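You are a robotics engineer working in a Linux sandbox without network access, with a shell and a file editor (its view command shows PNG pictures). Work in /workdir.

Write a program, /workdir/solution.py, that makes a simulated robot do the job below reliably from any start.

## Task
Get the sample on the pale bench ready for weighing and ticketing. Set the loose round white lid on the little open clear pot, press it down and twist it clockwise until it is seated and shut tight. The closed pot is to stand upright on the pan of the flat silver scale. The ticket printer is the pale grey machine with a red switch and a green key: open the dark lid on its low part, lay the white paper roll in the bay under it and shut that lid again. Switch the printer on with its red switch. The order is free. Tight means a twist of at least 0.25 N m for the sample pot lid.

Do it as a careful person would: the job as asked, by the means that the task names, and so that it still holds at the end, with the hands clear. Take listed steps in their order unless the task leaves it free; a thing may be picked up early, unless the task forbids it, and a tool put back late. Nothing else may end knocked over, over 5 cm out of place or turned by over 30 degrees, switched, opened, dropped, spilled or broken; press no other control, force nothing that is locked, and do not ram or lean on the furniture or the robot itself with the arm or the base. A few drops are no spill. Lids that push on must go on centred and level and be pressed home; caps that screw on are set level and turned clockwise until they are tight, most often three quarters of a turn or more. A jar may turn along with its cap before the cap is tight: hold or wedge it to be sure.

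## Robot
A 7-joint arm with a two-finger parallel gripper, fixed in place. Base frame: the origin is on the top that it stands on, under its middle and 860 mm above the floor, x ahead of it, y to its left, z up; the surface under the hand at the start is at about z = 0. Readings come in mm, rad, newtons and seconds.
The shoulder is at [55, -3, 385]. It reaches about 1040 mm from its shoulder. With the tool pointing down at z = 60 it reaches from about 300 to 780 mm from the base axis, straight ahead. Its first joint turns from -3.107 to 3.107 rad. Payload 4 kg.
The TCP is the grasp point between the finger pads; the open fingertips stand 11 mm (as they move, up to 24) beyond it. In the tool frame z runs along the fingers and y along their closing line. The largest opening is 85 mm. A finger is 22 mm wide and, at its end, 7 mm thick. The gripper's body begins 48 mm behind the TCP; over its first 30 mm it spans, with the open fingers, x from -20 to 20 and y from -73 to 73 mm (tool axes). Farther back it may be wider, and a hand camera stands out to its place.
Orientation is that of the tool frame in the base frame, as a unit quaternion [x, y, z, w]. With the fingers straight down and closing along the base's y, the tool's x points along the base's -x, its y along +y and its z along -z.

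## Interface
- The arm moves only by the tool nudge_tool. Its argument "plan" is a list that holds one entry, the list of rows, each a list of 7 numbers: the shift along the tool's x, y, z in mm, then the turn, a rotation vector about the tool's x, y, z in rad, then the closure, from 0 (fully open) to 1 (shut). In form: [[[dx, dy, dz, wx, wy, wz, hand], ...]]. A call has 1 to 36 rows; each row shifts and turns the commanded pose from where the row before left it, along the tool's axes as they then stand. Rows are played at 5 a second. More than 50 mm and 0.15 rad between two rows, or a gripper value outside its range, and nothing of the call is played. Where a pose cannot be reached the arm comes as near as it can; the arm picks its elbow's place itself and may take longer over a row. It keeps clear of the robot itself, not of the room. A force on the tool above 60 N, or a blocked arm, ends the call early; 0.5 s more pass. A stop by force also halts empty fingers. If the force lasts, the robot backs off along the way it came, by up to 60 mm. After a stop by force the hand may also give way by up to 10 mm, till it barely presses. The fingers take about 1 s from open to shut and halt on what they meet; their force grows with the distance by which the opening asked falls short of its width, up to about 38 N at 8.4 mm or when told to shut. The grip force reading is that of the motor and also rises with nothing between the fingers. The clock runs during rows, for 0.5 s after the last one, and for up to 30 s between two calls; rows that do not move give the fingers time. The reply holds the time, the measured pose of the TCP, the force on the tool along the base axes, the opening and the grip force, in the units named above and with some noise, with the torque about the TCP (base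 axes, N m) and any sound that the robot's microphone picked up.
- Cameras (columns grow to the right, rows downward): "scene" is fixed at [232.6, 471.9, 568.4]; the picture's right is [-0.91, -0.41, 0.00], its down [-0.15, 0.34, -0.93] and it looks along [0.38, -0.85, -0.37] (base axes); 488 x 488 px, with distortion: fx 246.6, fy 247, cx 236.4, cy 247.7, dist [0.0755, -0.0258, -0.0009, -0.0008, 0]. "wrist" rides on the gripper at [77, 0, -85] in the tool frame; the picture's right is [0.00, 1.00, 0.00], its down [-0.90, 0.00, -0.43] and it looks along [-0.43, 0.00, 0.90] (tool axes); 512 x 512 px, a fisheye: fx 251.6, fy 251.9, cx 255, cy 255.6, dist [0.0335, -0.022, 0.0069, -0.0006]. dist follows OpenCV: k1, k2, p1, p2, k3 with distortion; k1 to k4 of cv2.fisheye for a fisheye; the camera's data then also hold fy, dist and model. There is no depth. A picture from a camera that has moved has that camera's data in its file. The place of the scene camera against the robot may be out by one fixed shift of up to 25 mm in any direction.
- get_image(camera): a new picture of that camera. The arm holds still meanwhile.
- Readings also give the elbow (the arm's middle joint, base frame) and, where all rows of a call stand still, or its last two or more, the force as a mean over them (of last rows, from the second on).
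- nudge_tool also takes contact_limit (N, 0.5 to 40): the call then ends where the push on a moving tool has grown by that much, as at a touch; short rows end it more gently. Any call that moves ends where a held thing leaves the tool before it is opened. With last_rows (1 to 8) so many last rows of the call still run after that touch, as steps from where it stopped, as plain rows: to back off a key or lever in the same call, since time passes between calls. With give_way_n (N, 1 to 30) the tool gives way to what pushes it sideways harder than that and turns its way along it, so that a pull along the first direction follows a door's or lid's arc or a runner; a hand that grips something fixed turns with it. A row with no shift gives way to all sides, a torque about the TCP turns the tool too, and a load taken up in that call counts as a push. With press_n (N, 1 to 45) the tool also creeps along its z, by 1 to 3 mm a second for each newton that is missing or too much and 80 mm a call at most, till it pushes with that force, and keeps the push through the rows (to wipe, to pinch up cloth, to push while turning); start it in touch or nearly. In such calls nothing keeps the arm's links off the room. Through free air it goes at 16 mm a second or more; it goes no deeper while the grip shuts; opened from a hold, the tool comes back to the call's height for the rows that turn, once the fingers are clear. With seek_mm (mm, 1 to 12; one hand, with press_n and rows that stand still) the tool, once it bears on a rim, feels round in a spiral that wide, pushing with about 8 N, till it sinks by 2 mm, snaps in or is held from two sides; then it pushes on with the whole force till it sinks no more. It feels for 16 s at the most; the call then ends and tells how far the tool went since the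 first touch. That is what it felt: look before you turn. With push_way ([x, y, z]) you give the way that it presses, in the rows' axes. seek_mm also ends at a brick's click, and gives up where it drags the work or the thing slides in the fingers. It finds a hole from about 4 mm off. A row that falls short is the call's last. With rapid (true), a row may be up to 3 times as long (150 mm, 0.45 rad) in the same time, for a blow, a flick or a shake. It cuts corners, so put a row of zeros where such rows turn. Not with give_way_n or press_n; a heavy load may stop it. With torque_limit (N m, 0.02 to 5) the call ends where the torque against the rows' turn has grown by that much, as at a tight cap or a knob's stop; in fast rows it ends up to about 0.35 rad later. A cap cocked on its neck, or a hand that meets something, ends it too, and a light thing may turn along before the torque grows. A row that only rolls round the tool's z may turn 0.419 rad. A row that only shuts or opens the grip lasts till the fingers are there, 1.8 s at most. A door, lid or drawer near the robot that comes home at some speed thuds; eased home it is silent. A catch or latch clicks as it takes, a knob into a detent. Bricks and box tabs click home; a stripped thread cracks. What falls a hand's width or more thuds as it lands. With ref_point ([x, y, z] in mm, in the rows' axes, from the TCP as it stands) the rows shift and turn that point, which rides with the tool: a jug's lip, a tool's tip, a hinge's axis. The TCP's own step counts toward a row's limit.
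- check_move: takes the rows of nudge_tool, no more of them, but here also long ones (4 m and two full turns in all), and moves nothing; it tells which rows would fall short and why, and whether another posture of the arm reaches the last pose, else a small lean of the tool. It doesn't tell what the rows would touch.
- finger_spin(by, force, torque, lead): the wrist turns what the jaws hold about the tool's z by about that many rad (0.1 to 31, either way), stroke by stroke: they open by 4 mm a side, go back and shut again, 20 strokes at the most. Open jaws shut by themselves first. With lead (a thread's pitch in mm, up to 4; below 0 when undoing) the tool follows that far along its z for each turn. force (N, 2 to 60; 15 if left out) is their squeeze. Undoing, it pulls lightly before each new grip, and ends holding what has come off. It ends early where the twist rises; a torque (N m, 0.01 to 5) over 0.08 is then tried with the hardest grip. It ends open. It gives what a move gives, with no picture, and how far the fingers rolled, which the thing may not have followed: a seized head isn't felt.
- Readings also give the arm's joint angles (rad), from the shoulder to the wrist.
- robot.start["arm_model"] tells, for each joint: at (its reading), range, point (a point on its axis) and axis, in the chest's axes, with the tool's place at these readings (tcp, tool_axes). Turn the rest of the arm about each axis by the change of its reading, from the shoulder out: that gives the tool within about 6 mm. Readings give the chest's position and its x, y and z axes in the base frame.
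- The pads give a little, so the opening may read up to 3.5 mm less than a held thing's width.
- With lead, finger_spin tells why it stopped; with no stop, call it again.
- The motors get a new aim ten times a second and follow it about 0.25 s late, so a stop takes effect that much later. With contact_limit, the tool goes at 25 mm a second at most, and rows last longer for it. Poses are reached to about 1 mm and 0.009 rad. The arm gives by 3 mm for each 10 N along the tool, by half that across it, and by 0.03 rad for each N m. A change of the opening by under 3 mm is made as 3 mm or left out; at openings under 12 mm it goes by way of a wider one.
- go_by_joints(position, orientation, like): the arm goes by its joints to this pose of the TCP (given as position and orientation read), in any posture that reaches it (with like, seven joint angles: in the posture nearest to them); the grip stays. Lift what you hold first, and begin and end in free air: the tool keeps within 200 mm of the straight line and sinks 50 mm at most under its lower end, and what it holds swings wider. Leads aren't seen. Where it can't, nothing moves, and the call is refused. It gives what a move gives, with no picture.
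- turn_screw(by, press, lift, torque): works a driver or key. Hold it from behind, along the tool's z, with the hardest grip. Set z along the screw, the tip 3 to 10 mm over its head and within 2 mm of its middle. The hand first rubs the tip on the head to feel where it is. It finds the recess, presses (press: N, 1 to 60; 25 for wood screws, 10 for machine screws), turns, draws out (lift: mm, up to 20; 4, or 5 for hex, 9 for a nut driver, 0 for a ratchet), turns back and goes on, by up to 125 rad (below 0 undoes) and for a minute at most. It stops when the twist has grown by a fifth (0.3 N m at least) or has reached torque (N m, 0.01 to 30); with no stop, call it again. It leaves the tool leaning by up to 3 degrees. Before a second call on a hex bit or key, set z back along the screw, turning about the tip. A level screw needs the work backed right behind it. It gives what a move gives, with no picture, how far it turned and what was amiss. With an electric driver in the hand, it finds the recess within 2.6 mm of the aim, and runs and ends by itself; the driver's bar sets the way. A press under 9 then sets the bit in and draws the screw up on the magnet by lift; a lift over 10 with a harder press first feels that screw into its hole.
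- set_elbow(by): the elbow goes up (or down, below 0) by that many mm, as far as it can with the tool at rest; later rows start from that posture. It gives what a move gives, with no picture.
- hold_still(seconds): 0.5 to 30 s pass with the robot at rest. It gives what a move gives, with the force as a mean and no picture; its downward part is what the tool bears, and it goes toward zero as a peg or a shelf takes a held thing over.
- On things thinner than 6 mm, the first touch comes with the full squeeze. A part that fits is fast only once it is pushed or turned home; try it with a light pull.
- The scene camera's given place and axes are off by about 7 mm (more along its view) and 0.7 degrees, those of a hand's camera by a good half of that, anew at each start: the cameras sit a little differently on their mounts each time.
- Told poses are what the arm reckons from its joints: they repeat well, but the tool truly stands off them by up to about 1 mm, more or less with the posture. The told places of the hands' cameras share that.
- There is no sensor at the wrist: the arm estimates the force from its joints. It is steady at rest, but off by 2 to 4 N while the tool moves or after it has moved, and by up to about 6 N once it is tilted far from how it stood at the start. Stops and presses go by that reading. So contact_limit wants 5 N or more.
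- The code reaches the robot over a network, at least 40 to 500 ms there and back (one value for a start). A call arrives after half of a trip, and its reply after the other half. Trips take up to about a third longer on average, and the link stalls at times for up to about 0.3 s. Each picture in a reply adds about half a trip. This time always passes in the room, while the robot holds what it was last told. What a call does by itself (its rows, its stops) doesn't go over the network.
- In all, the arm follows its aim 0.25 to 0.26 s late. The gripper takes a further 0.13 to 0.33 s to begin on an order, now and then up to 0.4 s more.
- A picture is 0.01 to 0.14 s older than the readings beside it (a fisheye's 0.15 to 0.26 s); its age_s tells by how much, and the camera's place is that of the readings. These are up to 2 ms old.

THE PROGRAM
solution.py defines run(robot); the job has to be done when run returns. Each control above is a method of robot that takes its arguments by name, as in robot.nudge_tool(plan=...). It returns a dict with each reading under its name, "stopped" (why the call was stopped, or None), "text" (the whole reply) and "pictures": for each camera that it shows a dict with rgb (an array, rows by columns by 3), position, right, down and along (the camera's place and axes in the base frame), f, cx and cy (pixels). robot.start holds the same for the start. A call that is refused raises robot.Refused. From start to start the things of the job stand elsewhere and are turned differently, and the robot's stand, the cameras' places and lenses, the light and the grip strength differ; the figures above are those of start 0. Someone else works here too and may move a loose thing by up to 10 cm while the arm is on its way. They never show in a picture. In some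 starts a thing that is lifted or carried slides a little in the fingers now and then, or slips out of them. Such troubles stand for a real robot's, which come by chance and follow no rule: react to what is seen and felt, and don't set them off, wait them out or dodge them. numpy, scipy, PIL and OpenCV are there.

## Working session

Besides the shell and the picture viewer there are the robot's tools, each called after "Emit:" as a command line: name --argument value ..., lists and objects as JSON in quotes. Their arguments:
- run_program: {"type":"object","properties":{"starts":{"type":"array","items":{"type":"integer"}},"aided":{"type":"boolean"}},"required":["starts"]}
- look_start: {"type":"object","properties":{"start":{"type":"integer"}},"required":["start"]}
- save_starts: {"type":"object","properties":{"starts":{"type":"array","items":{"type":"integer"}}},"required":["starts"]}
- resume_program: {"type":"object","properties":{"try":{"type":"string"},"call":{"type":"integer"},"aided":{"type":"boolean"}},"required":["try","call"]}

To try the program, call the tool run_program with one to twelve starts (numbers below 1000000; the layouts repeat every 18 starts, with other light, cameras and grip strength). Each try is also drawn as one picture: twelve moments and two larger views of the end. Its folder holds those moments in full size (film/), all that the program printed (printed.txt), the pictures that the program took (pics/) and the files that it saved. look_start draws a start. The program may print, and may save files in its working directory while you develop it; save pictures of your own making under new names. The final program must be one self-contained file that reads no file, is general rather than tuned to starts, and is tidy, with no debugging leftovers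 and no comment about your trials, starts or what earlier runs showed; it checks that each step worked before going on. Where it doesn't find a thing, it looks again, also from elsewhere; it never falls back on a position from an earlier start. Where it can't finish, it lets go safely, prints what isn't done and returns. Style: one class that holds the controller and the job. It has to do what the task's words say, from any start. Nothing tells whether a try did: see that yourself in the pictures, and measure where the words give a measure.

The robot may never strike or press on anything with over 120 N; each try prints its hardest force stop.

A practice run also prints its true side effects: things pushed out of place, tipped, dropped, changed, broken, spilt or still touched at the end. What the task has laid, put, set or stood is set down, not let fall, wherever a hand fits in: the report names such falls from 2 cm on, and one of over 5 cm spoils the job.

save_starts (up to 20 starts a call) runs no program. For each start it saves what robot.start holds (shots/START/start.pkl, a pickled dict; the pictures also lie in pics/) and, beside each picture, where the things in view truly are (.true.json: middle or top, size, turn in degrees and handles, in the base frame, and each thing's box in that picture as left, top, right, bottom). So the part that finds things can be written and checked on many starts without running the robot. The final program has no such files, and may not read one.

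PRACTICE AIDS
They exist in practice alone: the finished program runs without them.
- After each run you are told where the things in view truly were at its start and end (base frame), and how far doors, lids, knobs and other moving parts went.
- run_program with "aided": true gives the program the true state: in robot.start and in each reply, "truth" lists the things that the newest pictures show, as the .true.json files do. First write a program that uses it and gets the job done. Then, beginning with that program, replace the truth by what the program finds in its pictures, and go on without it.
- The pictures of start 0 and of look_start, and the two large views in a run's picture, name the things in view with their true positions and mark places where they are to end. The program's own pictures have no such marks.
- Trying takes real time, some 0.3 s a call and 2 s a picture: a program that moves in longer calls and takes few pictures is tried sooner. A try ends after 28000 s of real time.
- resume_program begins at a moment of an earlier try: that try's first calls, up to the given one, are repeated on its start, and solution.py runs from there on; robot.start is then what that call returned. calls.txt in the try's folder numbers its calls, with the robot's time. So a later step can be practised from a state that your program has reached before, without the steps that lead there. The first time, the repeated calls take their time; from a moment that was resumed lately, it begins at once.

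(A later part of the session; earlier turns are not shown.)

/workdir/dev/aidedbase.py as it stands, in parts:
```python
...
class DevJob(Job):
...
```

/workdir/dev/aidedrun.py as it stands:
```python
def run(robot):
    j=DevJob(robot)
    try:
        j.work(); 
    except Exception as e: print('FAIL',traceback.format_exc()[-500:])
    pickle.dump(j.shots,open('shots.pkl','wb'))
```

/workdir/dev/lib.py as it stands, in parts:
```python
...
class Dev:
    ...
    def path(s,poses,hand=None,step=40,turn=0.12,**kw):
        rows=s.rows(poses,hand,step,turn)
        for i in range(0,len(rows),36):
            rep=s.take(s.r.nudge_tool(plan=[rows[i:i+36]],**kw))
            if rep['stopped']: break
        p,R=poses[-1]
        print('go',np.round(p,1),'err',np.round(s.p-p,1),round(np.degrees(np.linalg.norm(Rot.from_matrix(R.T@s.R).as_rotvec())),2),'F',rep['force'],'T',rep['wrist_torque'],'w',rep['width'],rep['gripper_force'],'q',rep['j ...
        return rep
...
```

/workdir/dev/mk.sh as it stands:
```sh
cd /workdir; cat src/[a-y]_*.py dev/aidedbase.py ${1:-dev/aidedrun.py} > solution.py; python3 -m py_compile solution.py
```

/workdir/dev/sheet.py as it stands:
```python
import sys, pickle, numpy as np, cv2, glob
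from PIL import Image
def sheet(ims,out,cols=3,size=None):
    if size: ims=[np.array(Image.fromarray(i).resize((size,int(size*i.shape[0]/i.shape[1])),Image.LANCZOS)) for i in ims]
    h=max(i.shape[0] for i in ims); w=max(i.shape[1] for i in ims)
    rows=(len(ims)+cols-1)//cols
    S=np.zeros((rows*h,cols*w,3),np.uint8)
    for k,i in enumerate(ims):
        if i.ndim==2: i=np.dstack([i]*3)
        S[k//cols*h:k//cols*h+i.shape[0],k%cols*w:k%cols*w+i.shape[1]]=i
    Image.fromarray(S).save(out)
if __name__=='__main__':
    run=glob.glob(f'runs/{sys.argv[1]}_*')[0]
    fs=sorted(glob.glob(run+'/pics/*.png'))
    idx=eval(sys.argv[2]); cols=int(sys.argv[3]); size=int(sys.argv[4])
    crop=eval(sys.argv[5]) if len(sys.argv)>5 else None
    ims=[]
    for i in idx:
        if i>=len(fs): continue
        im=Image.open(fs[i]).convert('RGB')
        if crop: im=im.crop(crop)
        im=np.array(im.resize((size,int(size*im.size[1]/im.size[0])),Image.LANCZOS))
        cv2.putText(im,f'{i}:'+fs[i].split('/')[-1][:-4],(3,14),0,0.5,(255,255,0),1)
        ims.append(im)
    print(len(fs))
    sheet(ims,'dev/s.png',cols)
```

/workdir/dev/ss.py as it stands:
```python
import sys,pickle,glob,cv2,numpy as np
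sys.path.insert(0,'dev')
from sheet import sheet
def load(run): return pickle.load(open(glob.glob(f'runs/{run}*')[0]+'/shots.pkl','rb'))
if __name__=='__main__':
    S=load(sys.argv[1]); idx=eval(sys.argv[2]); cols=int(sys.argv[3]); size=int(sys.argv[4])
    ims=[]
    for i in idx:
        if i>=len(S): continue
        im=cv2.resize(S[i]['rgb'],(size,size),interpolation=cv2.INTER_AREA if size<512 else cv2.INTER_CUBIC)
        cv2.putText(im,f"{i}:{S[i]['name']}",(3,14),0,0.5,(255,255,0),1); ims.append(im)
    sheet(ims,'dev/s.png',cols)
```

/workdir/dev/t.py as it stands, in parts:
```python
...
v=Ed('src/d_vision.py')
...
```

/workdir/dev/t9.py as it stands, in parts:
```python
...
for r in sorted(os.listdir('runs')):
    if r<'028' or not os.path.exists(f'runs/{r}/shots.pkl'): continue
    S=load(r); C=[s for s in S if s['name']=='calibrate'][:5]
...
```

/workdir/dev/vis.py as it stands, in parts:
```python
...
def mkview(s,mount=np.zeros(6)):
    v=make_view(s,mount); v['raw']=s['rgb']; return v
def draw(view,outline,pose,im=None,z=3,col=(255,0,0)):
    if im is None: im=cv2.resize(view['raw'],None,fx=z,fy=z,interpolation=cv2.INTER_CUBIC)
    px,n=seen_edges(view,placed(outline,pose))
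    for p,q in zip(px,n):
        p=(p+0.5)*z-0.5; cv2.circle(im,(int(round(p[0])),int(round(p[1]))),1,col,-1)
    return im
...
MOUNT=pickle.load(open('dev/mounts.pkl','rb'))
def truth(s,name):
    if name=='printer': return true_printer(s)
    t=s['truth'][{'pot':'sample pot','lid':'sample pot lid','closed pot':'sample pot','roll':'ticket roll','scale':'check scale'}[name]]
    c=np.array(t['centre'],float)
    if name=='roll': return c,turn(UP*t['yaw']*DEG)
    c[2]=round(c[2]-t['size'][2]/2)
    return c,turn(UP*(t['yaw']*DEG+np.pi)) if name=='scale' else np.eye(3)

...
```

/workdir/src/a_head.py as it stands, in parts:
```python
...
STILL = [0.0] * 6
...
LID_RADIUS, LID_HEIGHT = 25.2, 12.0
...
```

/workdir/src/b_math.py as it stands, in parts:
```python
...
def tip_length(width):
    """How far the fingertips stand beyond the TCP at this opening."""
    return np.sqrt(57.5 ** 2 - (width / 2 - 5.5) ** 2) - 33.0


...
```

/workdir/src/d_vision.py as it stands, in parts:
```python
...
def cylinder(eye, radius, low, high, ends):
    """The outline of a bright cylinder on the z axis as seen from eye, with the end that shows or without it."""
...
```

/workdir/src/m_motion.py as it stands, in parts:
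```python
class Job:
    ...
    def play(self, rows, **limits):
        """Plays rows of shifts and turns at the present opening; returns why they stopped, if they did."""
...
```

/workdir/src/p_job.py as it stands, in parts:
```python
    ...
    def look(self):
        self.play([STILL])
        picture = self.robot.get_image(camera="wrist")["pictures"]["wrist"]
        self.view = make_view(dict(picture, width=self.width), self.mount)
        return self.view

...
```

Emit:
run_program --starts '[24,33,36,37,39,41]' --aided true

```text
start 24: the program ran to its end; ended at 852 s after 560 calls; force stops 0; side effects: pot tipped; picture: runs/035_start24/film.png
truly, at the start (base frame, mm): sample pot middle [403.0, -67.0, 20.0], turned -116.0 degrees; check scale pan top [360.0, -258.0, 18.0], turned 180.0 degrees; ticket roll lid middle [681.0, -439.0, 110.0], turned to -0.0 degrees (shut 0.0, open 105.0); ticket roll middle [737.0, 87.0, 26.0], turned 117.0 degrees; slate blue tester bottle pump middle [260.0, -487.0, 194.0], slid to -0.0 (shut 0.0, open 8.0); copper brown shampoo bottle pump middle [132.0, -497.0, 206.0], slid to -0.0 (shut 0.0, open 8.0); white price ticket middle [250.0, -700.0, 457.0], turned 180.0 degrees; white scalp cream tube middle [290.0, -740.0, 559.0], turned -179.0 degrees; white scalp cream tube middle [144.0, -740.0, 559.0], turned -179.0 degrees; sage green hair oil box flap middle [20.0, -478.0, 152.0], turned to -0.0 degrees (shut 0.0, open 160.0); slate blue tester bottle middle [260.0, -490.0, 88.0], turned 180.0 degrees; copper brown shampoo bottle middle [130.0, -500.0, 93.0], turned 180.0 degrees; sage green hair oil box flap middle [-70.0, -458.0, 152.0], turned to -0.0 degrees (shut 0.0, open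 160.0); sage green hair oil box middle [20.0, -480.0, 76.0], turned 174.0 degrees
truly, at the end (base frame, mm): sample pot middle [405.0, -79.0, 24.0], turned 154.0 degrees; check scale pan top [360.0, -258.0, 18.0], turned 180.0 degrees; ticket roll lid middle [681.0, -439.0, 110.0], turned to -0.0 degrees (shut 0.0, open 105.0); ticket station power switch middle [713.0, -364.0, 72.0], turned to 8.0 degrees (shut -8.0, open 8.0); white price ticket middle [250.0, -700.0, 457.0], turned 180.0 degrees; scalp cream flip lid middle [290.0, -740.0, 473.0], turned to -0.0 degrees (shut 0.0, open 150.0); scalp cream flip lid middle [215.0, -740.0, 473.0], turned to -0.0 degrees (shut 0.0, open 150.0); white scalp cream tube middle [215.0, -740.0, 559.0], turned -30.0 degrees; white scalp cream tube middle [290.0, -740.0, 559.0], turned -179.0 degrees; scalp cream flip lid middle [144.0, -740.0, 473.0], turned to -0.0 degrees (shut 0.0, open 150.0); white scalp cream tube middle [144.0, -740.0, 559.0], turned -179.0 degrees; slate blue tester bottle pump middle [260.0, -487.0, 194.0], slid to -0.0 (shut 0.0, open 8.0); copper brown shampoo bottle pump middle [132.0, -497.0, 206.0], slid to -0.0 (shut 0.0, open 8.0); scalp cream flip lid middle [145.0, -797.0, 473.0], turned to -0.0 degrees (shut 0.0, open 150.0); white scalp cream tube middle [145.0, -797.0, 559.0], turned -178.0 degrees; slate blue tester bottle middle [260.0, -490.0, 88.0], turned 180.0 degrees
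truly, parts that move: ticket roll lid turns from 0 (shut) to 105 (open) degrees: -0 at the start, -0 to 104.4 on the way, -0 at the end; slate blue tester bottle pump slides from 0 (shut) to 8 (open) mm: -0 at the start, -0 to -0 on the way, -0 at the end; copper brown shampoo bottle pump slides from 0 (shut) to 8 (open) mm: -0 at the start, -0 to -0 on the way, -0 at the end; sage green hair oil box flap turns from 0 (shut) to 160 (open) degrees: -0 at the start, -0 to -0 on the way, -0 at the end; sage green hair oil box flap turns from 0 (shut) to 160 (open) degrees: -0 at the start, -0 to -0 on the way, -0 at the end; plum shampoo box flap turns from 0 (shut) to 160 (open) degrees: -0 at the start, -0 to -0 on the way, -0 at the end; sage green hair oil box flap turns from 0 (shut) to 160 (open) degrees: -0 at the start, -0 to -0 on the way, -0 at the end; green print key slides from 0 (shut) to 4 (open) mm: -0 at the start, -0 to -0 on the way, -0 at the end
JUMP approach [-0.5  1.3 -1.3  1.2 -1.5 -1.5  3.1] [0.1 1.  0.  0.3 0.1 1.7 1.9]
grip roll 52.1 33.7; held [1.9 0.3 2.5] 1.0; bay 6.0 [ 3.7 55.8 91.5] 91.7
JUMP approach [-0.8  1.3 -1.4  1.6 -1.5 -1.5  3.1] [-0.1  0.5  0.   1.4  0.   1.3  2.4]
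grip lid 50.8 33.0; Setback: the pot is no longer where it was.
MISS survey pot
MISS survey closed pot
MISS survey lid
Setback: the lid was not found.
MISS survey lid
Setback: the lid was not found.
MISS survey lid
Setback: the lid was not found.
MISS survey lid
Setback: the lid was not found.
MISS survey lid
Setback: the lid was not found.
MISS survey closed pot
Setback: the closed pot was not found.
MISS survey closed pot
Setback: the closed pot was not found.
MISS survey closed pot
Setback: the closed pot was not found.
MISS survey closed pot
Setback: the closed pot was not found.
MISS survey closed pot
Setback: the closed pot was not found.
MISS survey closed pot
Setback: the closed pot was not found.
Not done: the pot is not shut tight; the closed pot is not on the scale.

start 33: the program ran to its end; ended at 364 s after 189 calls; force stops 0; side effects: none; picture: runs/035_start33/film.png
truly, at the start (base frame, mm): sample pot middle [386.0, 118.0, 20.0], turned 160.0 degrees; check scale pan top [360.0, -258.0, 18.0], turned 180.0 degrees; ticket roll lid middle [681.0, -439.0, 110.0], turned to -0.0 degrees (shut 0.0, open 105.0); ticket roll middle [914.0, -16.0, 26.0], turned -84.0 degrees; ticket station power switch middle [713.0, -364.0, 72.0], turned to -8.0 degrees (shut -8.0, open 8.0)
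truly, at the end (base frame, mm): sample pot middle [361.0, -260.0, 38.0], turned 111.0 degrees; check scale pan top [360.0, -258.0, 18.0], turned 180.0 degrees; ticket roll lid middle [682.0, -441.0, 110.0], turned to -0.0 degrees (shut 0.0, open 105.0); ticket station power switch middle [713.0, -366.0, 72.0], turned to 8.0 degrees (shut -8.0, open 8.0); sample pot lid middle [361.0, -260.0, 55.0], turned -100.0 degrees; slate blue tester bottle pump middle [260.0, -487.0, 194.0], slid to -0.0 (shut 0.0, open 8.0); check scale middle [360.0, -240.0, 9.0], turned 180.0 degrees; check scale tare button middle [305.0, -154.0, 19.0], slid to -0.0 (shut 0.0, open 2.0); rubber stamp middle [550.0, -300.0, 39.0], turned -170.0 degrees; copper brown shampoo bottle pump middle [132.0, -497.0, 206.0], slid to -0.0 (shut 0.0, open 8.0); slate blue tester bottle middle [260.0, -490.0, 88.0], turned 180.0 degrees; ink pad middle [430.0, -470.0, 8.0], turned 180.0 degrees; return slip card middle [580.0, -175.0, 0.0], turned -176.0 degrees; copper brown shampoo bottle middle [130.0, -500.0, 93.0], turned 180.0 degrees; green print key middle [658.0, -367.0, 73.0], slid to -0.0 (shut 0.0, open 4.0); price ticket station plug middle [540.0, -558.0, 85.0], turned 180.0 degrees
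truly, parts that move: ticket roll lid turns from 0 (shut) to 105 (open) degrees: -0 at the start, -0 to 104.9 on the way, -0 at the end; ticket station power switch turns from -8 (shut) to 8 (open) degrees: -8 at the start, -8 to 8 on the way, 8 at the end; sage green hair oil box flap turns from 0 (shut) to 160 (open) degrees: -0 at the start, -0 to -0 on the way, -0 at the end; copper brown shampoo bottle pump slides from 0 (shut) to 8 (open) mm: -0 at the start, -0 to -0 on the way, -0 at the end; slate blue tester bottle pump slides from 0 (shut) to 8 (open) mm: -0 at the start, -0 to -0 on the way, -0 at the end; hair mask flip lid turns from 0 (shut) to 150 (open) degrees: -0 at the start, -0 to -0 on the way, -0 at the end; sage green hair oil box flap turns from 0 (shut) to 160 (open) degrees: -0 at the start, -0 to -0 on the way, -0 at the end; plum shampoo box flap turns from 0 (shut) to 160 (open) degrees: -0 at the start, -0 to -0 on the way, -0 at the end
JUMP survey [-2.  -0.1 -1.7  1.7 -0.1  1.5 -2.8] [-0.1  0.   0.   1.7  0.   1.4 -3.1]
ERR close printer [ 3.1 -1.6  2.2]
JUMP approach [-0.5  1.3 -1.1  1.1 -1.6 -1.1  3.1] [-0.   1.1  0.   0.4  0.1  1.2  1.7]
ERR close roll [ 3.7 -0.8  0. ]
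grip roll 51.5 37.1; held [1.8 1.5 3. ] 1.0; bay 8.0 [ 0.4 57.1 92.6] 92.2
ERR close printer [ 2.8 -1.6  1.8]
ERR close printer [ 2.9 -1.7  2. ]
ERR close printer [ 3.1 -1.3  2.3]
ERR close printer [ 3.1 -1.4  2.2]
ERR close lid [ 2.7 -1.2  0. ]
grip lid 50.7 37.4; ERR close pot [ 2.9 -0.1  0. ]
neck [-0.2  0.   0.4] turned -3.1 (157, 133)
ERR close closed pot [2.7 0.4 0. ]
tight [ 4.6  1.2 -0.4] 44.9 0.0 (149, 110) probe (149, 111)
ERR close scale [ 2.5 -3.4  0. ]
ERR close closed pot [3.  0.5 0. ]
grip closed pot 50.4 37.6; ERR close scale [ 2.4 -3.2  0. ]
The job is done.

start 36: the program ran to its end; ended at 377 s after 195 calls; force stops 0; side effects: none; picture: runs/035_start36/film.png
truly, at the start (base frame, mm): sample pot middle [280.0, -102.0, 20.0], turned 30.0 degrees; check scale pan top [360.0, -308.0, 18.0], turned 180.0 degrees; ticket roll lid middle [681.0, -489.0, 110.0], turned to -0.0 degrees (shut 0.0, open 105.0); ticket roll middle [658.0, -38.0, 26.0], turned 48.0 degrees; ticket station power switch middle [713.0, -414.0, 72.0], turned to -8.0 degrees (shut -8.0, open 8.0); rubber stamp middle [550.0, -350.0, 39.0], turned -170.0 degrees; check scale middle [360.0, -290.0, 9.0], turned 180.0 degrees; slate blue tester bottle pump middle [260.0, -537.0, 194.0], slid to -0.0 (shut 0.0, open 8.0); check scale tare button middle [305.0, -204.0, 19.0], slid to -0.0 (shut 0.0, open 2.0); green print key middle [658.0, -415.0, 73.0], slid to -0.0 (shut 0.0, open 4.0); return slip card middle [580.0, -225.0, 0.0], turned -176.0 degrees; sample pot lid middle [520.0, -90.0, 6.0], turned 180.0 degrees
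truly, at the end (base frame, mm): sample pot middle [360.0, -307.0, 38.0], turned -57.0 degrees; check scale pan top [360.0, -308.0, 18.0], turned 180.0 degrees; ticket roll lid middle [681.0, -489.0, 110.0], turned to -0.0 degrees (shut 0.0, open 105.0); ticket station power switch middle [713.0, -414.0, 72.0], turned to 8.0 degrees (shut -8.0, open 8.0); sample pot lid middle [360.0, -307.0, 55.0], turned -168.0 degrees; slate blue tester bottle pump middle [260.0, -537.0, 194.0], slid to -0.0 (shut 0.0, open 8.0); check scale middle [360.0, -290.0, 9.0], turned 180.0 degrees; check scale tare button middle [305.0, -204.0, 19.0], slid to -0.0 (shut 0.0, open 2.0); rubber stamp middle [550.0, -350.0, 39.0], turned -170.0 degrees; copper brown shampoo bottle pump middle [132.0, -547.0, 206.0], slid to -0.0 (shut 0.0, open 8.0); slate blue tester bottle middle [260.0, -540.0, 88.0], turned 180.0 degrees; ink pad middle [430.0, -520.0, 8.0], turned 180.0 degrees; return slip card middle [580.0, -225.0, 0.0], turned -176.0 degrees; green print key middle [658.0, -415.0, 73.0], slid to -0.0 (shut 0.0, open 4.0); copper brown shampoo bottle middle [130.0, -550.0, 93.0], turned 180.0 degrees; price ticket station plug middle [540.0, -608.0, 85.0], turned 180.0 degrees
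truly, parts that move: ticket roll lid turns from 0 (shut) to 105 (open) degrees: -0 at the start, -0 to 103.7 on the way, -0 at the end; ticket station power switch turns from -8 (shut) to 8 (open) degrees: -8 at the start, -8 to 8 on the way, 8 at the end; slate blue tester bottle pump slides from 0 (shut) to 8 (open) mm: -0 at the start, -0 to -0 on the way, -0 at the end; check scale tare button slides from 0 (shut) to 2 (open) mm: -0 at the start, -0 to -0 on the way, -0 at the end; green print key slides from 0 (shut) to 4 (open) mm: -0 at the start, -0 to -0 on the way, -0 at the end; sage green hair oil box flap turns from 0 (shut) to 160 (open) degrees: -0 at the start, -0 to -0 on the way, -0 at the end; hair oil box flap turns from 0 (shut) to 160 (open) degrees: -0 at the start, -0 to -0 on the way, -0 at the end; sage green hair oil box flap turns from 0 (shut) to 160 (open) degrees: -0 at the start, -0 to -0 on the way, -0 at the end
JUMP approach [-0.5  1.4 -1.5  1.1 -1.6 -1.8  3.1] [-0.   0.9  0.   0.8  0.2  1.7  0.8]
grip roll 51.9 28.5; held [ 0.1 -0.4  2.7] 1.0; bay 12.0 [-1.6 57.2 93. ] 93.3
JUMP attempt [ 0.3  0.8  0.9  1.6 -2.4 -0.2  2. ] [-0.2  0.7  0.   1.6  1.6  0.7 -1.7]
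grip pot 44.4 28.5; grip lid 50.8 27.4; neck [-0.7  0.9 -0.1] turned -3.5 (259, 2)
tight [ 6.7 -3.2 -1.1] 46.3 6.1 (249, -55) probe (249, -57)
grip closed pot 49.6 28.7; The job is done.

start 37: the program ran to its end; ended at 501 s after 278 calls; force stops 0; side effects: none; picture: runs/035_start37/film.png
truly, at the start (base frame, mm): sample pot middle [581.0, 38.0, 20.0], turned -107.0 degrees; check scale pan top [410.0, -258.0, 18.0], turned 180.0 degrees; ticket roll lid middle [731.0, -439.0, 110.0], turned to -0.0 degrees (shut 0.0, open 105.0); ticket roll middle [690.0, -76.0, 26.0], turned 151.0 degrees; copper brown shampoo bottle pump middle [182.0, -497.0, 206.0], slid to -0.0 (shut 0.0, open 8.0); slate blue tester bottle pump middle [310.0, -487.0, 194.0], slid to -0.0 (shut 0.0, open 8.0); sage green hair oil box flap middle [70.0, -478.0, 152.0], turned to -0.0 degrees (shut 0.0, open 160.0); white price ticket middle [300.0, -700.0, 457.0], turned 180.0 degrees; hair oil box flap middle [-15.0, -188.0, 152.0], turned to -0.0 degrees (shut 0.0, open 160.0)
truly, at the end (base frame, mm): sample pot middle [411.0, -259.0, 38.0], turned 153.0 degrees; check scale pan top [410.0, -258.0, 18.0], turned 180.0 degrees; ticket roll lid middle [731.0, -439.0, 110.0], turned to -0.0 degrees (shut 0.0, open 105.0); sample pot lid middle [411.0, -259.0, 55.0], turned -166.0 degrees; slate blue tester bottle pump middle [310.0, -487.0, 194.0], slid to -0.0 (shut 0.0, open 8.0); check scale middle [410.0, -240.0, 9.0], turned 180.0 degrees; check scale tare button middle [355.0, -154.0, 19.0], slid to -0.0 (shut 0.0, open 2.0); copper brown shampoo bottle pump middle [182.0, -497.0, 206.0], slid to -0.0 (shut 0.0, open 8.0); rubber stamp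 middle [600.0, -300.0, 39.0], turned -170.0 degrees; slate blue tester bottle middle [310.0, -490.0, 88.0], turned 180.0 degrees; ink pad middle [480.0, -470.0, 8.0], turned 180.0 degrees; return slip card middle [630.0, -175.0, 0.0], turned -176.0 degrees; copper brown shampoo bottle middle [180.0, -500.0, 93.0], turned 180.0 degrees; green print key middle [708.0, -365.0, 73.0], slid to -0.0 (shut 0.0, open 4.0); sage green hair oil box flap middle [70.0, -478.0, 152.0], turned to -0.0 degrees (shut 0.0, open 160.0); hair oil box flap middle [-15.0, -188.0, 152.0], turned to -0.0 degrees (shut 0.0, open 160.0)
truly, parts that move: ticket roll lid turns from 0 (shut) to 105 (open) degrees: -0 at the start, -0 to 104 on the way, -0 at the end; copper brown shampoo bottle pump slides from 0 (shut) to 8 (open) mm: -0 at the start, -0 to -0 on the way, -0 at the end; slate blue tester bottle pump slides from 0 (shut) to 8 (open) mm: -0 at the start, -0 to -0 on the way, -0 at the end; sage green hair oil box flap turns from 0 (shut) to 160 (open) degrees: -0 at the start, -0 to -0 on the way, -0 at the end; hair oil box flap turns from 0 (shut) to 160 (open) degrees: -0 at the start, -0 to -0 on the way, -0 at the end; plum shampoo box flap turns from 0 (shut) to 160 (open) degrees: -0 at the start, -0 to -0 on the way, -0 at the end; sage green hair oil box flap turns from 0 (shut) to 160 (open) degrees: -0 at the start, -0 to -0 on the way, -0 at the end; sage green hair oil box flap turns from 0 (shut) to 160 (open) degrees: -0 at the start, -0 to -0 on the way, -0 at the end
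MISS survey roll
MISS survey lid
grip roll 51.8 23.5; held [ 1.8 -0.3  3.2] 1.0; bay 16.0 [-0.4 57.  93.4] 94.4
JUMP approach [-0.7  1.3 -1.3  1.4 -1.6 -1.5  3.1] [-0.1  0.6  0.   1.2  0.   1.3  2.4]
grip lid 50.8 23.1; neck [ 0.1  1.1 -0.7] turned -4.0 (47, -134)
tight [10.9 -1.9 -1.5] 43.9 0.0 (42, -149) probe probe probe (42, -159)
Setback: the lid did not take the full twist.
tight [11.7 -2.  -1.3] 44.1 0.0 (41, 180) probe probe probe (41, 170)
Setback: the lid did not take the full twist.
tight [11.9 -1.9 -1.4] 44.5 0.0 (41, 153) probe (42, 153)
grip closed pot 50.4 24.1; The job is done.

start 39: the program ran to its end; ended at 429 s after 224 calls; force stops 0; side effects: none; picture: runs/035_start39/film.png
truly, at the start (base frame, mm): sample pot middle [275.0, 137.0, 20.0], turned 178.0 degrees; check scale pan top [410.0, -258.0, 18.0], turned 180.0 degrees; ticket roll lid middle [731.0, -439.0, 110.0], turned to -0.0 degrees (shut 0.0, open 105.0); ticket roll middle [783.0, -33.0, 26.0], turned 55.0 degrees; ticket station power switch middle [763.0, -364.0, 72.0], turned to -8.0 degrees (shut -8.0, open 8.0); slate blue tester bottle pump middle [310.0, -487.0, 194.0], slid to -0.0 (shut 0.0, open 8.0); check scale tare button middle [355.0, -154.0, 19.0], slid to -0.0 (shut 0.0, open 2.0); check scale middle [410.0, -240.0, 9.0], turned 180.0 degrees; copper brown shampoo bottle pump middle [182.0, -496.0, 206.0], slid to -0.0 (shut 0.0, open 8.0); rubber stamp middle [600.0, -300.0, 39.0], turned -170.0 degrees
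truly, at the end (base frame, mm): sample pot middle [411.0, -258.0, 38.0], turned 130.0 degrees; check scale pan top [410.0, -258.0, 18.0], turned -180.0 degrees; ticket roll lid middle [731.0, -439.0, 110.0], turned to -0.0 degrees (shut 0.0, open 105.0); ticket station power switch middle [763.0, -364.0, 72.0], turned to 8.0 degrees (shut -8.0, open 8.0); sample pot lid middle [411.0, -258.0, 55.0], turned -112.0 degrees; slate blue tester bottle pump middle [310.0, -487.0, 194.0], slid to -0.0 (shut 0.0, open 8.0); check scale middle [410.0, -240.0, 9.0], turned -180.0 degrees; check scale tare button middle [355.0, -154.0, 19.0], slid to -0.0 (shut 0.0, open 2.0); rubber stamp middle [600.0, -300.0, 39.0], turned -170.0 degrees; copper brown shampoo bottle pump middle [182.0, -496.0, 206.0], slid to -0.0 (shut 0.0, open 8.0); slate blue tester bottle middle [310.0, -490.0, 88.0], turned -180.0 degrees; ink pad middle [480.0, -470.0, 8.0], turned -180.0 degrees; return slip card middle [630.0, -175.0, 0.0], turned -176.0 degrees; copper brown shampoo bottle middle [180.0, -500.0, 93.0], turned 180.0 degrees; green print key middle [708.0, -365.0, 73.0], slid to -0.0 (shut 0.0, open 4.0); price ticket station plug middle [590.0, -558.0, 85.0], turned 180.0 degrees
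truly, parts that move: ticket roll lid turns from 0 (shut) to 105 (open) degrees: -0 at the start, -0 to 103 on the way, -0 at the end; ticket station power switch turns from -8 (shut) to 8 (open) degrees: -8 at the start, -8 to 8 on the way, 8 at the end; slate blue tester bottle pump slides from 0 (shut) to 8 (open) mm: -0 at the start, -0 to -0 on the way, -0 at the end; check scale tare button slides from 0 (shut) to 2 (open) mm: -0 at the start, -0 to -0 on the way, -0 at the end; copper brown shampoo bottle pump slides from 0 (shut) to 8 (open) mm: -0 at the start, -0 to -0 on the way, -0 at the end; sage green hair oil box flap turns from 0 (shut) to 160 (open) degrees: -0 at the start, -0 to -0 on the way, -0 at the end; coral body wash bottle pump slides from 0 (shut) to 8 (open) mm: -0 at the start, -0 to -0 on the way, -0 at the end; plum shampoo box flap turns from 0 (shut) to 160 (open) degrees: -0 at the start, -0 to -0 on the way, -0 at the end
Setback: the fingers missed the roll.
grip roll 52.2 25.3; held [-1.5  0.8  1.9] 1.0; bay 16.0 [-0.4 56.3 94.5] 94.4
grip pot 44.8 25.3; JUMP approach [ 1.   0.3  1.1  1.9  2.9 -1.2 -2.4] [ 0.1  0.2  0.   1.8 -0.   1.1  0.5]
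refused
JUMP approach [ 0.1  0.6  0.5  1.2  2.8 -1.4 -0.6] [-0.1  0.6  0.   1.2  0.   1.3  2.4]
grip lid 50.7 25.7; neck [ 0.3 -0.  -6.1] neck [-1.4  0.6 -6.1] neck [ 0.3  1.2 -0.5] turned -3.5 (126, 151)
tight [ 5.6 -0.8 -1.3] 43.0 0.0 (118, 136) probe probe (119, 130)
grip closed pot 50.3 25.3; The job is done.

start 41: the program ran to its end; ended at 385 s after 181 calls; force stops 0; side effects: none; picture: runs/035_start41/film.png
truly, at the start (base frame, mm): sample pot middle [421.0, -77.0, 20.0], turned -110.0 degrees; check scale pan top [410.0, -258.0, 18.0], turned 180.0 degrees; ticket roll lid middle [731.0, -439.0, 110.0], turned to -0.0 degrees (shut 0.0, open 105.0); ticket roll middle [893.0, -10.0, 26.0], turned -74.0 degrees; copper brown shampoo bottle pump middle [182.0, -497.0, 206.0], slid to -0.0 (shut 0.0, open 8.0); slate blue tester bottle pump middle [310.0, -487.0, 194.0], slid to -0.0 (shut 0.0, open 8.0); white price ticket middle [300.0, -700.0, 457.0], turned 180.0 degrees; sage green hair oil box flap middle [70.0, -478.0, 152.0], turned to -0.0 degrees (shut 0.0, open 160.0); white scalp cream tube middle [194.0, -740.0, 559.0], turned -179.0 degrees; white scalp cream tube middle [265.0, -740.0, 559.0], turned -30.0 degrees; copper brown shampoo bottle middle [180.0, -500.0, 93.0], turned 180.0 degrees; white scalp cream tube middle [340.0, -740.0, 559.0], turned -179.0 degrees; sage green hair oil box flap middle [-20.0, -458.0, 152.0], turned to -0.0 degrees (shut 0.0, open 160.0); slate blue tester bottle middle [310.0, -490.0, 88.0], turned 180.0 degrees; sage green hair oil box middle [70.0, -480.0, 76.0], turned 174.0 degrees; navy hair mask tube middle [0.0, -330.0, 104.0], turned -168.0 degrees
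truly, at the end (base frame, mm): sample pot middle [410.0, -258.0, 38.0], turned -162.0 degrees; check scale pan top [410.0, -258.0, 18.0], turned 180.0 degrees; ticket roll lid middle [731.0, -439.0, 110.0], turned to -0.0 degrees (shut 0.0, open 105.0); ticket station power switch middle [763.0, -364.0, 72.0], turned to 8.0 degrees (shut -8.0, open 8.0); sample pot lid middle [410.0, -258.0, 55.0], turned -136.0 degrees; slate blue tester bottle pump middle [310.0, -487.0, 194.0], slid to -0.0 (shut 0.0, open 8.0); check scale middle [410.0, -240.0, 9.0], turned 180.0 degrees; check scale tare button middle [355.0, -154.0, 19.0], slid to -0.0 (shut 0.0, open 2.0); copper brown shampoo bottle pump middle [182.0, -497.0, 206.0], slid to -0.0 (shut 0.0, open 8.0); slate blue tester bottle middle [310.0, -490.0, 88.0], turned 180.0 degrees; rubber stamp middle [600.0, -300.0, 39.0], turned -170.0 degrees; ink pad middle [480.0, -470.0, 8.0], turned 180.0 degrees; return slip card middle [630.0, -175.0, 0.0], turned -176.0 degrees; copper brown shampoo bottle middle [180.0, -500.0, 93.0], turned 180.0 degrees; green print key middle [708.0, -365.0, 73.0], slid to -0.0 (shut 0.0, open 4.0); sage green hair oil box flap middle [70.0, -478.0, 152.0], turned to -0.0 degrees (shut 0.0, open 160.0)
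truly, parts that move: ticket roll lid turns from 0 (shut) to 105 (open) degrees: -0 at the start, -0 to 103.2 on the way, -0 at the end; copper brown shampoo bottle pump slides from 0 (shut) to 8 (open) mm: -0 at the start, -0 to -0 on the way, -0 at the end; slate blue tester bottle pump slides from 0 (shut) to 8 (open) mm: -0 at the start, -0 to -0 on the way, -0 at the end; sage green hair oil box flap turns from 0 (shut) to 160 (open) degrees: -0 at the start, -0 to -0 on the way, -0 at the end; sage green hair oil box flap turns from 0 (shut) to 160 (open) degrees: -0 at the start, -0 to -0 on the way, -0 at the end; plum shampoo box flap turns from 0 (shut) to 160 (open) degrees: -0 at the start, -0 to -0 on the way, -0 at the end; ticket station power switch turns from -8 (shut) to 8 (open) degrees: -8 at the start, -8 to 8 on the way, 8 at the end; sage green hair oil box flap turns from 0 (shut) to 160 (open) degrees: -0 at the start, -0 to -0 on the way, -0 at the end
grip roll 52.1 28.1; held [2.  0.3 2.7] 1.0; bay 16.0 [-0.3 56.3 93.6] 94.4
JUMP approach [-0.7  1.3 -1.4  1.4 -1.5 -1.5  3.1] [-0.1  0.6  0.   1.2  0.   1.3  2.4]
grip lid 50.7 28.8; neck [-0.2  0.2 -0.9] turned -3.5 (35, -137)
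tight [ 6.7 -2.2 -1.9] 46.9 0.0 (25, -164) probe (26, -162)
grip closed pot 50.4 28.9; The job is done.
```

```bash
cd /workdir; python3 - <<'E'
exec(open('dev/vis.py').read())
S=load('035_start24')
for i,s in enumerate(S[:34]):
    t=s['truth']; print(i,s['name'],s['by'],s['tool'][0].round(),t['sample pot']['centre'],t['sample pot']['tilt'],t.get('sample pot lid',{}).get('centre'),'sample pot' in s['seen'])
E
python3 dev/ss.py 035_start24 "range(16,22)" 3 512
```

```text
0 survey survey [ -61. -453.  340.] [403.0, -67.0, 20.0] 0 None True
1 survey survey [ 221. -442.  340.] [403.0, -67.0, 20.0] 0 None True
2 survey survey [ 445. -270.  340.] [403.0, -67.0, 20.0] 0 [520.0, -40.0, 6.0] True
3 survey survey [531.   0. 340.] [403.0, -67.0, 20.0] 0 [520.0, -40.0, 6.0] True
4 survey survey [446. 270. 339.] [403.0, -67.0, 20.0] 0 [520.0, -40.0, 6.0] True
5 survey survey [221. 441. 341.] [403.0, -67.0, 20.0] 0 [520.0, -40.0, 6.0] True
6 calibrate attempt [546. -85. 122.] [403.0, -67.0, 20.0] 0 [520.0, -40.0, 6.0] True
7 calibrate attempt [ 478. -164.  215.] [403.0, -67.0, 20.0] 0 [520.0, -40.0, 6.0] True
8 calibrate attempt [461. -17. 130.] [403.0, -67.0, 20.0] 0 [520.0, -40.0, 6.0] True
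9 calibrate attempt [470.  12. 108.] [403.0, -67.0, 20.0] 0 [520.0, -40.0, 6.0] True
10 calibrate attempt [553.   1.  72.] [403.0, -67.0, 20.0] 0 [520.0, -40.0, 6.0] True
11 look_at_printer look_at_printer [ 622. -285.  196.] [403.0, -67.0, 20.0] 0 [520.0, -40.0, 6.0] True
12 look_at_printer look_at_printer [ 630. -285.  196.] [403.0, -67.0, 20.0] 0 [520.0, -40.0, 6.0] True
13 roll approach [747.  55. 138.] [403.0, -67.0, 20.0] 0 [520.0, -40.0, 6.0] True
14 roll_in_hand lay_roll [ 690. -191.   84.] [403.0, -67.0, 20.0] 0 [520.0, -40.0, 6.0] True
15 look_at_printer look_at_printer [ 631. -286.  194.] [403.0, -67.0, 20.0] 0 [520.0, -40.0, 6.0] True
16 look_at_printer look_at_printer [ 631. -285.  194.] [403.0, -67.0, 20.0] 0 [520.0, -40.0, 6.0] True
17 look_at_printer look_at_printer [ 631. -285.  195.] [403.0, -67.0, 20.0] 0 [520.0, -40.0, 6.0] True
18 look_at_printer look_at_printer [ 631. -285.  196.] [403.0, -67.0, 20.0] 0 [520.0, -40.0, 6.0] True
19 lid approach [550. -71. 119.] [403.0, -67.0, 20.0] 0 [520.0, -40.0, 6.0] True
20 pot approach [ 433. -120.   72.] [403.0, -67.0, 20.0] 0 [433.0, -119.0, 54.0] True
21 pot approach [ 436. -119.   71.] [435.0, -119.0, 39.0] 1 [435.0, -119.0, 59.0] True
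22 pot approach [ 436. -120.  211.] [435.0, -120.0, 178.0] 1 [435.0, -120.0, 199.0] True
23 survey survey [-84. 540. 342.] [405.0, -79.0, 24.0] 86 [413.0, -60.0, 25.0] True
24 survey survey [251. 527. 340.] [405.0, -79.0, 24.0] 86 [413.0, -60.0, 25.0] True
25 survey survey [519. 323. 339.] [405.0, -79.0, 24.0] 86 [413.0, -60.0, 25.0] True
26 survey survey [620.   1. 340.] [405.0, -79.0, 24.0] 86 [413.0, -60.0, 25.0] True
27 survey survey [ 517. -321.  340.] [405.0, -79.0, 24.0] 86 [413.0, -60.0, 25.0] True
28 survey survey [ 252. -526.  340.] [405.0, -79.0, 24.0] 86 [413.0, -60.0, 25.0] True
29 survey survey [ -38. -366.  339.] [405.0, -79.0, 24.0] 86 [413.0, -60.0, 25.0] True
30 survey survey [ 190. -355.  340.] [405.0, -79.0, 24.0] 86 [413.0, -60.0, 25.0] True
31 survey survey [ 372. -217.  340.] [405.0, -79.0, 24.0] 86 [413.0, -60.0, 25.0] True
32 survey survey [440.   0. 339.] [405.0, -79.0, 24.0] 86 [413.0, -60.0, 25.0] True
33 survey survey [372. 220. 341.] [405.0, -79.0, 24.0] 86 [413.0, -60.0, 25.0] True
```

View /workdir/dev/s.png

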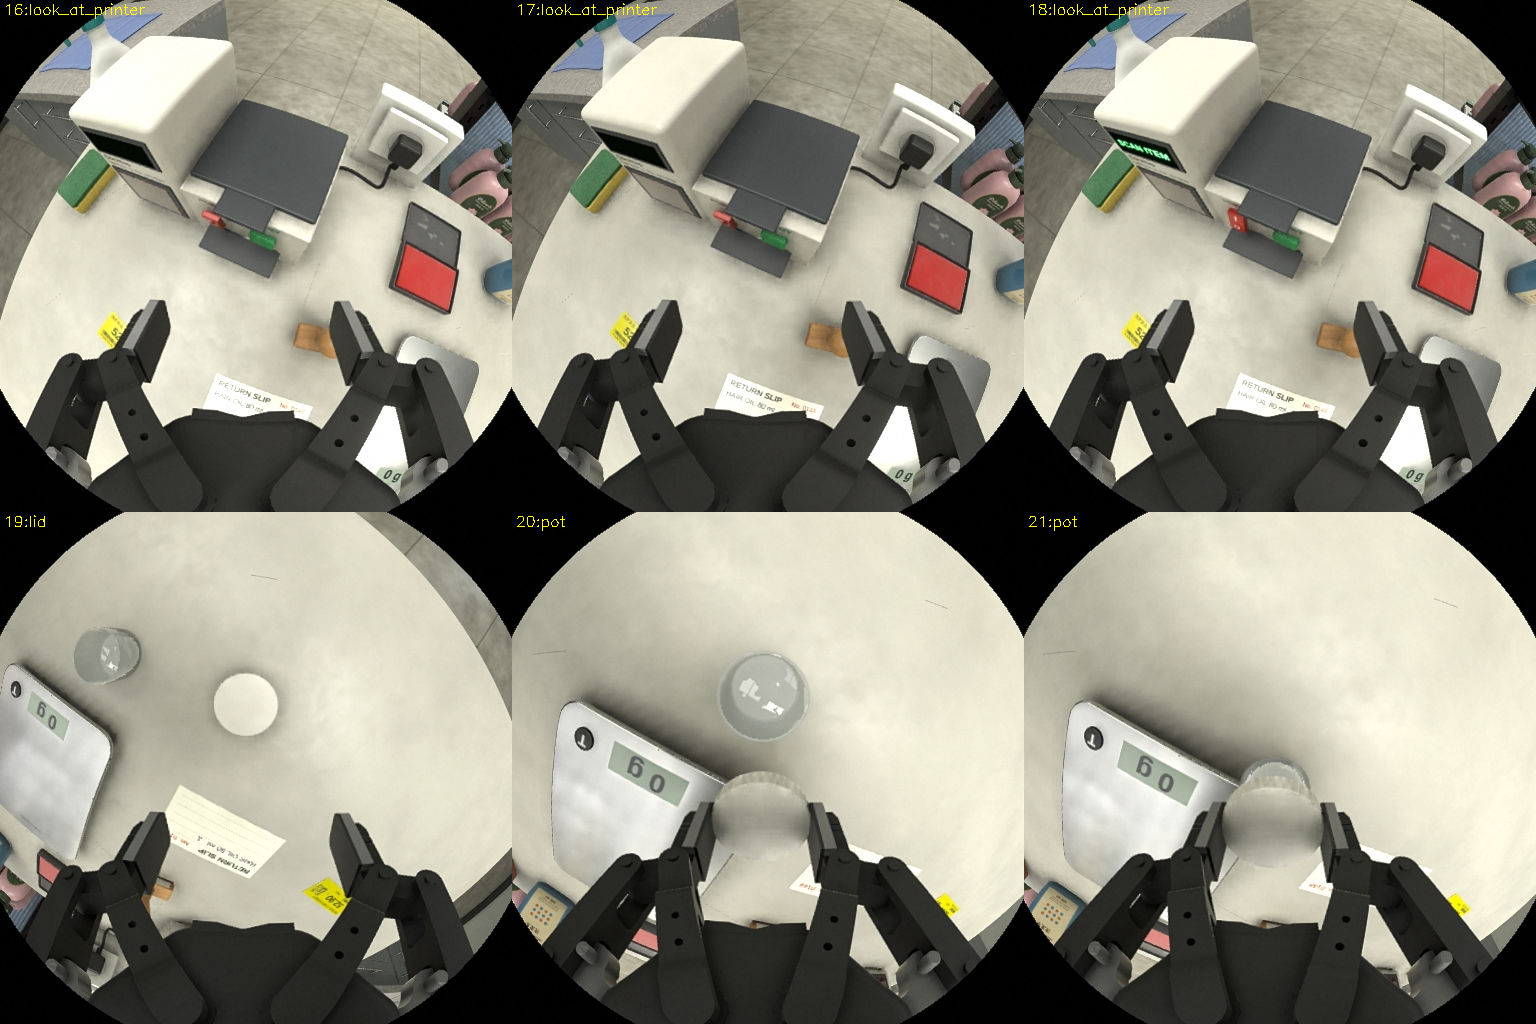

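```bash
cd /workdir; grep -n get_image runs/035_start24/calls.txt | sed -n '19,24p'; sed -n '128,150p' runs/035_start24/calls.txt; cat dev/e7.py
```

```text
122:122 250.0 s get_image
129:129 268.6 s get_image
137:137 279.5 s get_image
147:147 290.4 s get_image
151:151 294.6 s get_image
161:161 317.8 s get_image
128 268.5 s nudge_tool
129 268.6 s get_image
130 270.4 s nudge_tool
131 273.3 s nudge_tool
132 275.5 s nudge_tool
133 276.5 s nudge_tool
134 277.9 s nudge_tool
135 278.6 s nudge_tool
136 279.4 s nudge_tool
137 279.5 s get_image
138 281.1 s nudge_tool
139 281.9 s nudge_tool
140 282.7 s nudge_tool
141 283.5 s nudge_tool
142 286.1 s nudge_tool
143 286.9 s nudge_tool
144 288.7 s nudge_tool
145 289.5 s nudge_tool
146 290.3 s nudge_tool
147 290.4 s get_image
148 292.9 s nudge_tool
149 293.7 s nudge_tool
150 294.5 s nudge_tool
def run(robot):
    j=DevJob(robot); j.opening=0.0; j.mount=np.array([3.7,2.5,-1.6,-0.09*DEG,-0.54*DEG,0.25*DEG])
    def pot(): t=j.truth['sample pot']; return t['centre'],t['tilt']
    c=j.true('pot')[0]; j.places['pot']=(c,np.eye(3)); j.held={'name':'lid','width':j.width,'height':23}; j.places['lid']=(c,np.eye(3))
    ih=np.array([0,0,tip_length(2*LID_RADIUS)+2.5])
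    for off in ((2.0,0),(0,-2.5),(-2,2)):
        _, axes, _ = j.approach("pot", lambda pose: j.upright_grasp(pose, 34 + ih[2], [2.3]), (62, 0, 14))
        position = j.places["pot"][0] + UP * 34 - axes @ ih
        p=position+axes@(*off,0)
        j.move(p + UP * 14, axes, within=0.8); met = j.touch(p - UP * 4, 6.0, 1.5)
        print(off,'touch',np.round((j.position-position)@axes,1),pot()); t=j.reading['time_s']
        j.play([STILL]*4,press_n=10.0,seek_mm=5.0)
        print('  seek',np.round((j.position-position)@axes,1),pot(),round(j.reading['time_s']-t,1),j.reading['stopped'],j.reading['text'][:200].split('time_s')[0],j.heard)
        j.move(position+UP*16); print('  up',pot(),j.width)
```

```bash
cd /workdir; cat > dev/e8.py <<'E'
def run(robot):
    j=DevJob(robot); j.opening=0.0
    def st():
        j.robot.get_image(camera='wrist') if 0 else None
        print(np.round(j.position,1),j.reading['force'],j.width,j.reading['gripper_force'],j.reading['stopped'])
    st(); j.look(); print(j.truth['sample pot']['centre'],j.truth['sample pot lid']['centre'])
    for k in range(8):
        j.play([[0,0,1.0,0,0,0]]*2,contact_limit=6.0); j.play([STILL]*2); st()
        if k%2: j.look(); print('  ',j.truth['sample pot']['centre'],j.truth['sample pot lid']['centre'])
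E
sh dev/mk.sh dev/e8.py
```

```text
(no output)
```

Emit:
resume_program --try "035_start24" --call 140 --aided true

```text
start 24: the program ran to its end; ended at 304 s after 26 calls; force stops 0; side effects: pot/cap is still touched; picture: runs/036_start24/film.png
truly, at the start (base frame, mm): sample pot middle [403.0, -67.0, 20.0], turned -116.0 degrees; check scale pan top [360.0, -258.0, 18.0], turned 180.0 degrees; ticket roll lid middle [681.0, -439.0, 110.0], turned to -0.0 degrees (shut 0.0, open 105.0); ticket roll middle [737.0, 87.0, 26.0], turned 117.0 degrees; slate blue tester bottle pump middle [260.0, -487.0, 194.0], slid to -0.0 (shut 0.0, open 8.0); copper brown shampoo bottle pump middle [132.0, -497.0, 206.0], slid to -0.0 (shut 0.0, open 8.0); white price ticket middle [250.0, -700.0, 457.0], turned 180.0 degrees; white scalp cream tube middle [290.0, -740.0, 559.0], turned -179.0 degrees; white scalp cream tube middle [144.0, -740.0, 559.0], turned -179.0 degrees; sage green hair oil box flap middle [20.0, -478.0, 152.0], turned to -0.0 degrees (shut 0.0, open 160.0); slate blue tester bottle middle [260.0, -490.0, 88.0], turned 180.0 degrees; copper brown shampoo bottle middle [130.0, -500.0, 93.0], turned 180.0 degrees; sage green hair oil box flap middle [-70.0, -458.0, 152.0], turned to -0.0 degrees (shut 0.0, open 160.0); sage green hair oil box middle [20.0, -480.0, 76.0], turned 174.0 degrees
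truly, at the end (base frame, mm): sample pot middle [403.0, -67.0, 20.0], turned -116.0 degrees; check scale pan top [360.0, -258.0, 18.0], turned 180.0 degrees; ticket roll lid middle [681.0, -439.0, 110.0], turned to -0.0 degrees (shut 0.0, open 105.0); ticket station power switch middle [713.0, -364.0, 72.0], turned to 8.0 degrees (shut -8.0, open 8.0); sample pot lid middle [402.0, -66.0, 40.0], turned 172.0 degrees; check scale tare button middle [305.0, -154.0, 19.0], slid to -0.0 (shut 0.0, open 2.0); check scale middle [360.0, -240.0, 9.0], turned 180.0 degrees; return slip card middle [580.0, -175.0, 0.0], turned -176.0 degrees; rubber stamp middle [550.0, -300.0, 39.0], turned -170.0 degrees; old yellow offer ticket middle [770.0, -180.0, 0.0], turned 168.0 degrees; ink pad middle [430.0, -470.0, 8.0], turned 180.0 degrees; slate blue tester bottle middle [260.0, -490.0, 88.0], turned 180.0 degrees
truly, parts that move: ticket roll lid turns from 0 (shut) to 105 (open) degrees: -0 at the start, -0 to 104.4 on the way, -0 at the end; slate blue tester bottle pump slides from 0 (shut) to 8 (open) mm: -0 at the start, -0 to -0 on the way, -0 at the end; copper brown shampoo bottle pump slides from 0 (shut) to 8 (open) mm: -0 at the start, -0 to -0 on the way, -0 at the end; sage green hair oil box flap turns from 0 (shut) to 160 (open) degrees: -0 at the start, -0 to -0 on the way, -0 at the end; sage green hair oil box flap turns from 0 (shut) to 160 (open) degrees: -0 at the start, -0 to -0 on the way, -0 at the end; plum shampoo box flap turns from 0 (shut) to 160 (open) degrees: -0 at the start, -0 to -0 on the way, -0 at the end; green print key slides from 0 (shut) to 4 (open) mm: -0 at the start, -0 to -0 on the way, -0 at the end; check scale tare button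 slides from 0 (shut) to 2 (open) mm: -0 at the start, -0 to -0 on the way, -0 at the end
[402.4 -66.8  68. ] [1.2, 0.3, -0.1] 50.8 32.5 None
[403.0, -67.0, 20.0] [402.0, -66.0, 56.0]
[402.8 -66.7  66.3] [0.9, -0.5, 0.5] 50.8 33.1 None
[402.8 -67.   64.1] [0.7, 0.0, -0.6] 50.8 32.9 None
   [403.0, -67.0, 20.0] [402.0, -66.0, 52.0]
[402.7 -66.9  61.9] [1.0, 0.3, 0.8] 50.8 32.8 None
[402.8 -67.   59.6] [0.7, 0.5, -0.5] 50.8 33.0 None
   [403.0, -67.0, 20.0] [402.0, -66.0, 48.0]
[402.9 -66.9  58.4] [1.6, 0.7, 0.8] 50.8 32.5 None
[402.6 -66.7  55.9] [0.7, -0.6, 0.3] 50.8 33.0 None
   [403.0, -67.0, 20.0] [402.0, -66.0, 44.0]
[402.8 -66.7  53.6] [0.4, -1.1, 0.6] 50.8 32.8 None
[402.6 -66.9  52.7] [1.6, 0.4, 0.9] 50.8 32.9 None
   [403.0, -67.0, 20.0] [402.0, -66.0, 40.0]
```

```bash
cd /workdir; cat > dev/t10.py <<'E'
exec(open('dev/vis.py').read())
import os
ims=[]
def held_outline(eye): return cylinder(eye,LID_RADIUS,0.0,LID_HEIGHT,False)
for r in sorted(os.listdir('runs')):
    if r<'028' or not os.path.exists(f'runs/{r}/shots.pkl'): continue
    for s in [s for s in load(r) if s['name']=='pot' and 48<s['width']<53][:2]:
        m=MOUNT.get(r,s.get('mount')); v=mkview(s,m); P,A=s['tool']
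        nominal=(P+A@(0,0,tip_length(50.4)+2.5),np.eye(3))
        im=draw(v,held_outline(v['eye']-nominal[0])[::2],nominal,z=2)
        im=im[2*235:2*385,2*180:2*330].copy(); cv2.putText(im,r[4:],(3,14),0,0.5,(0,0,255),1); ims.append(im)
sheet(ims[:24],'dev/s.png',6)
E
python3 dev/t10.py
```

```text
(no output)
```

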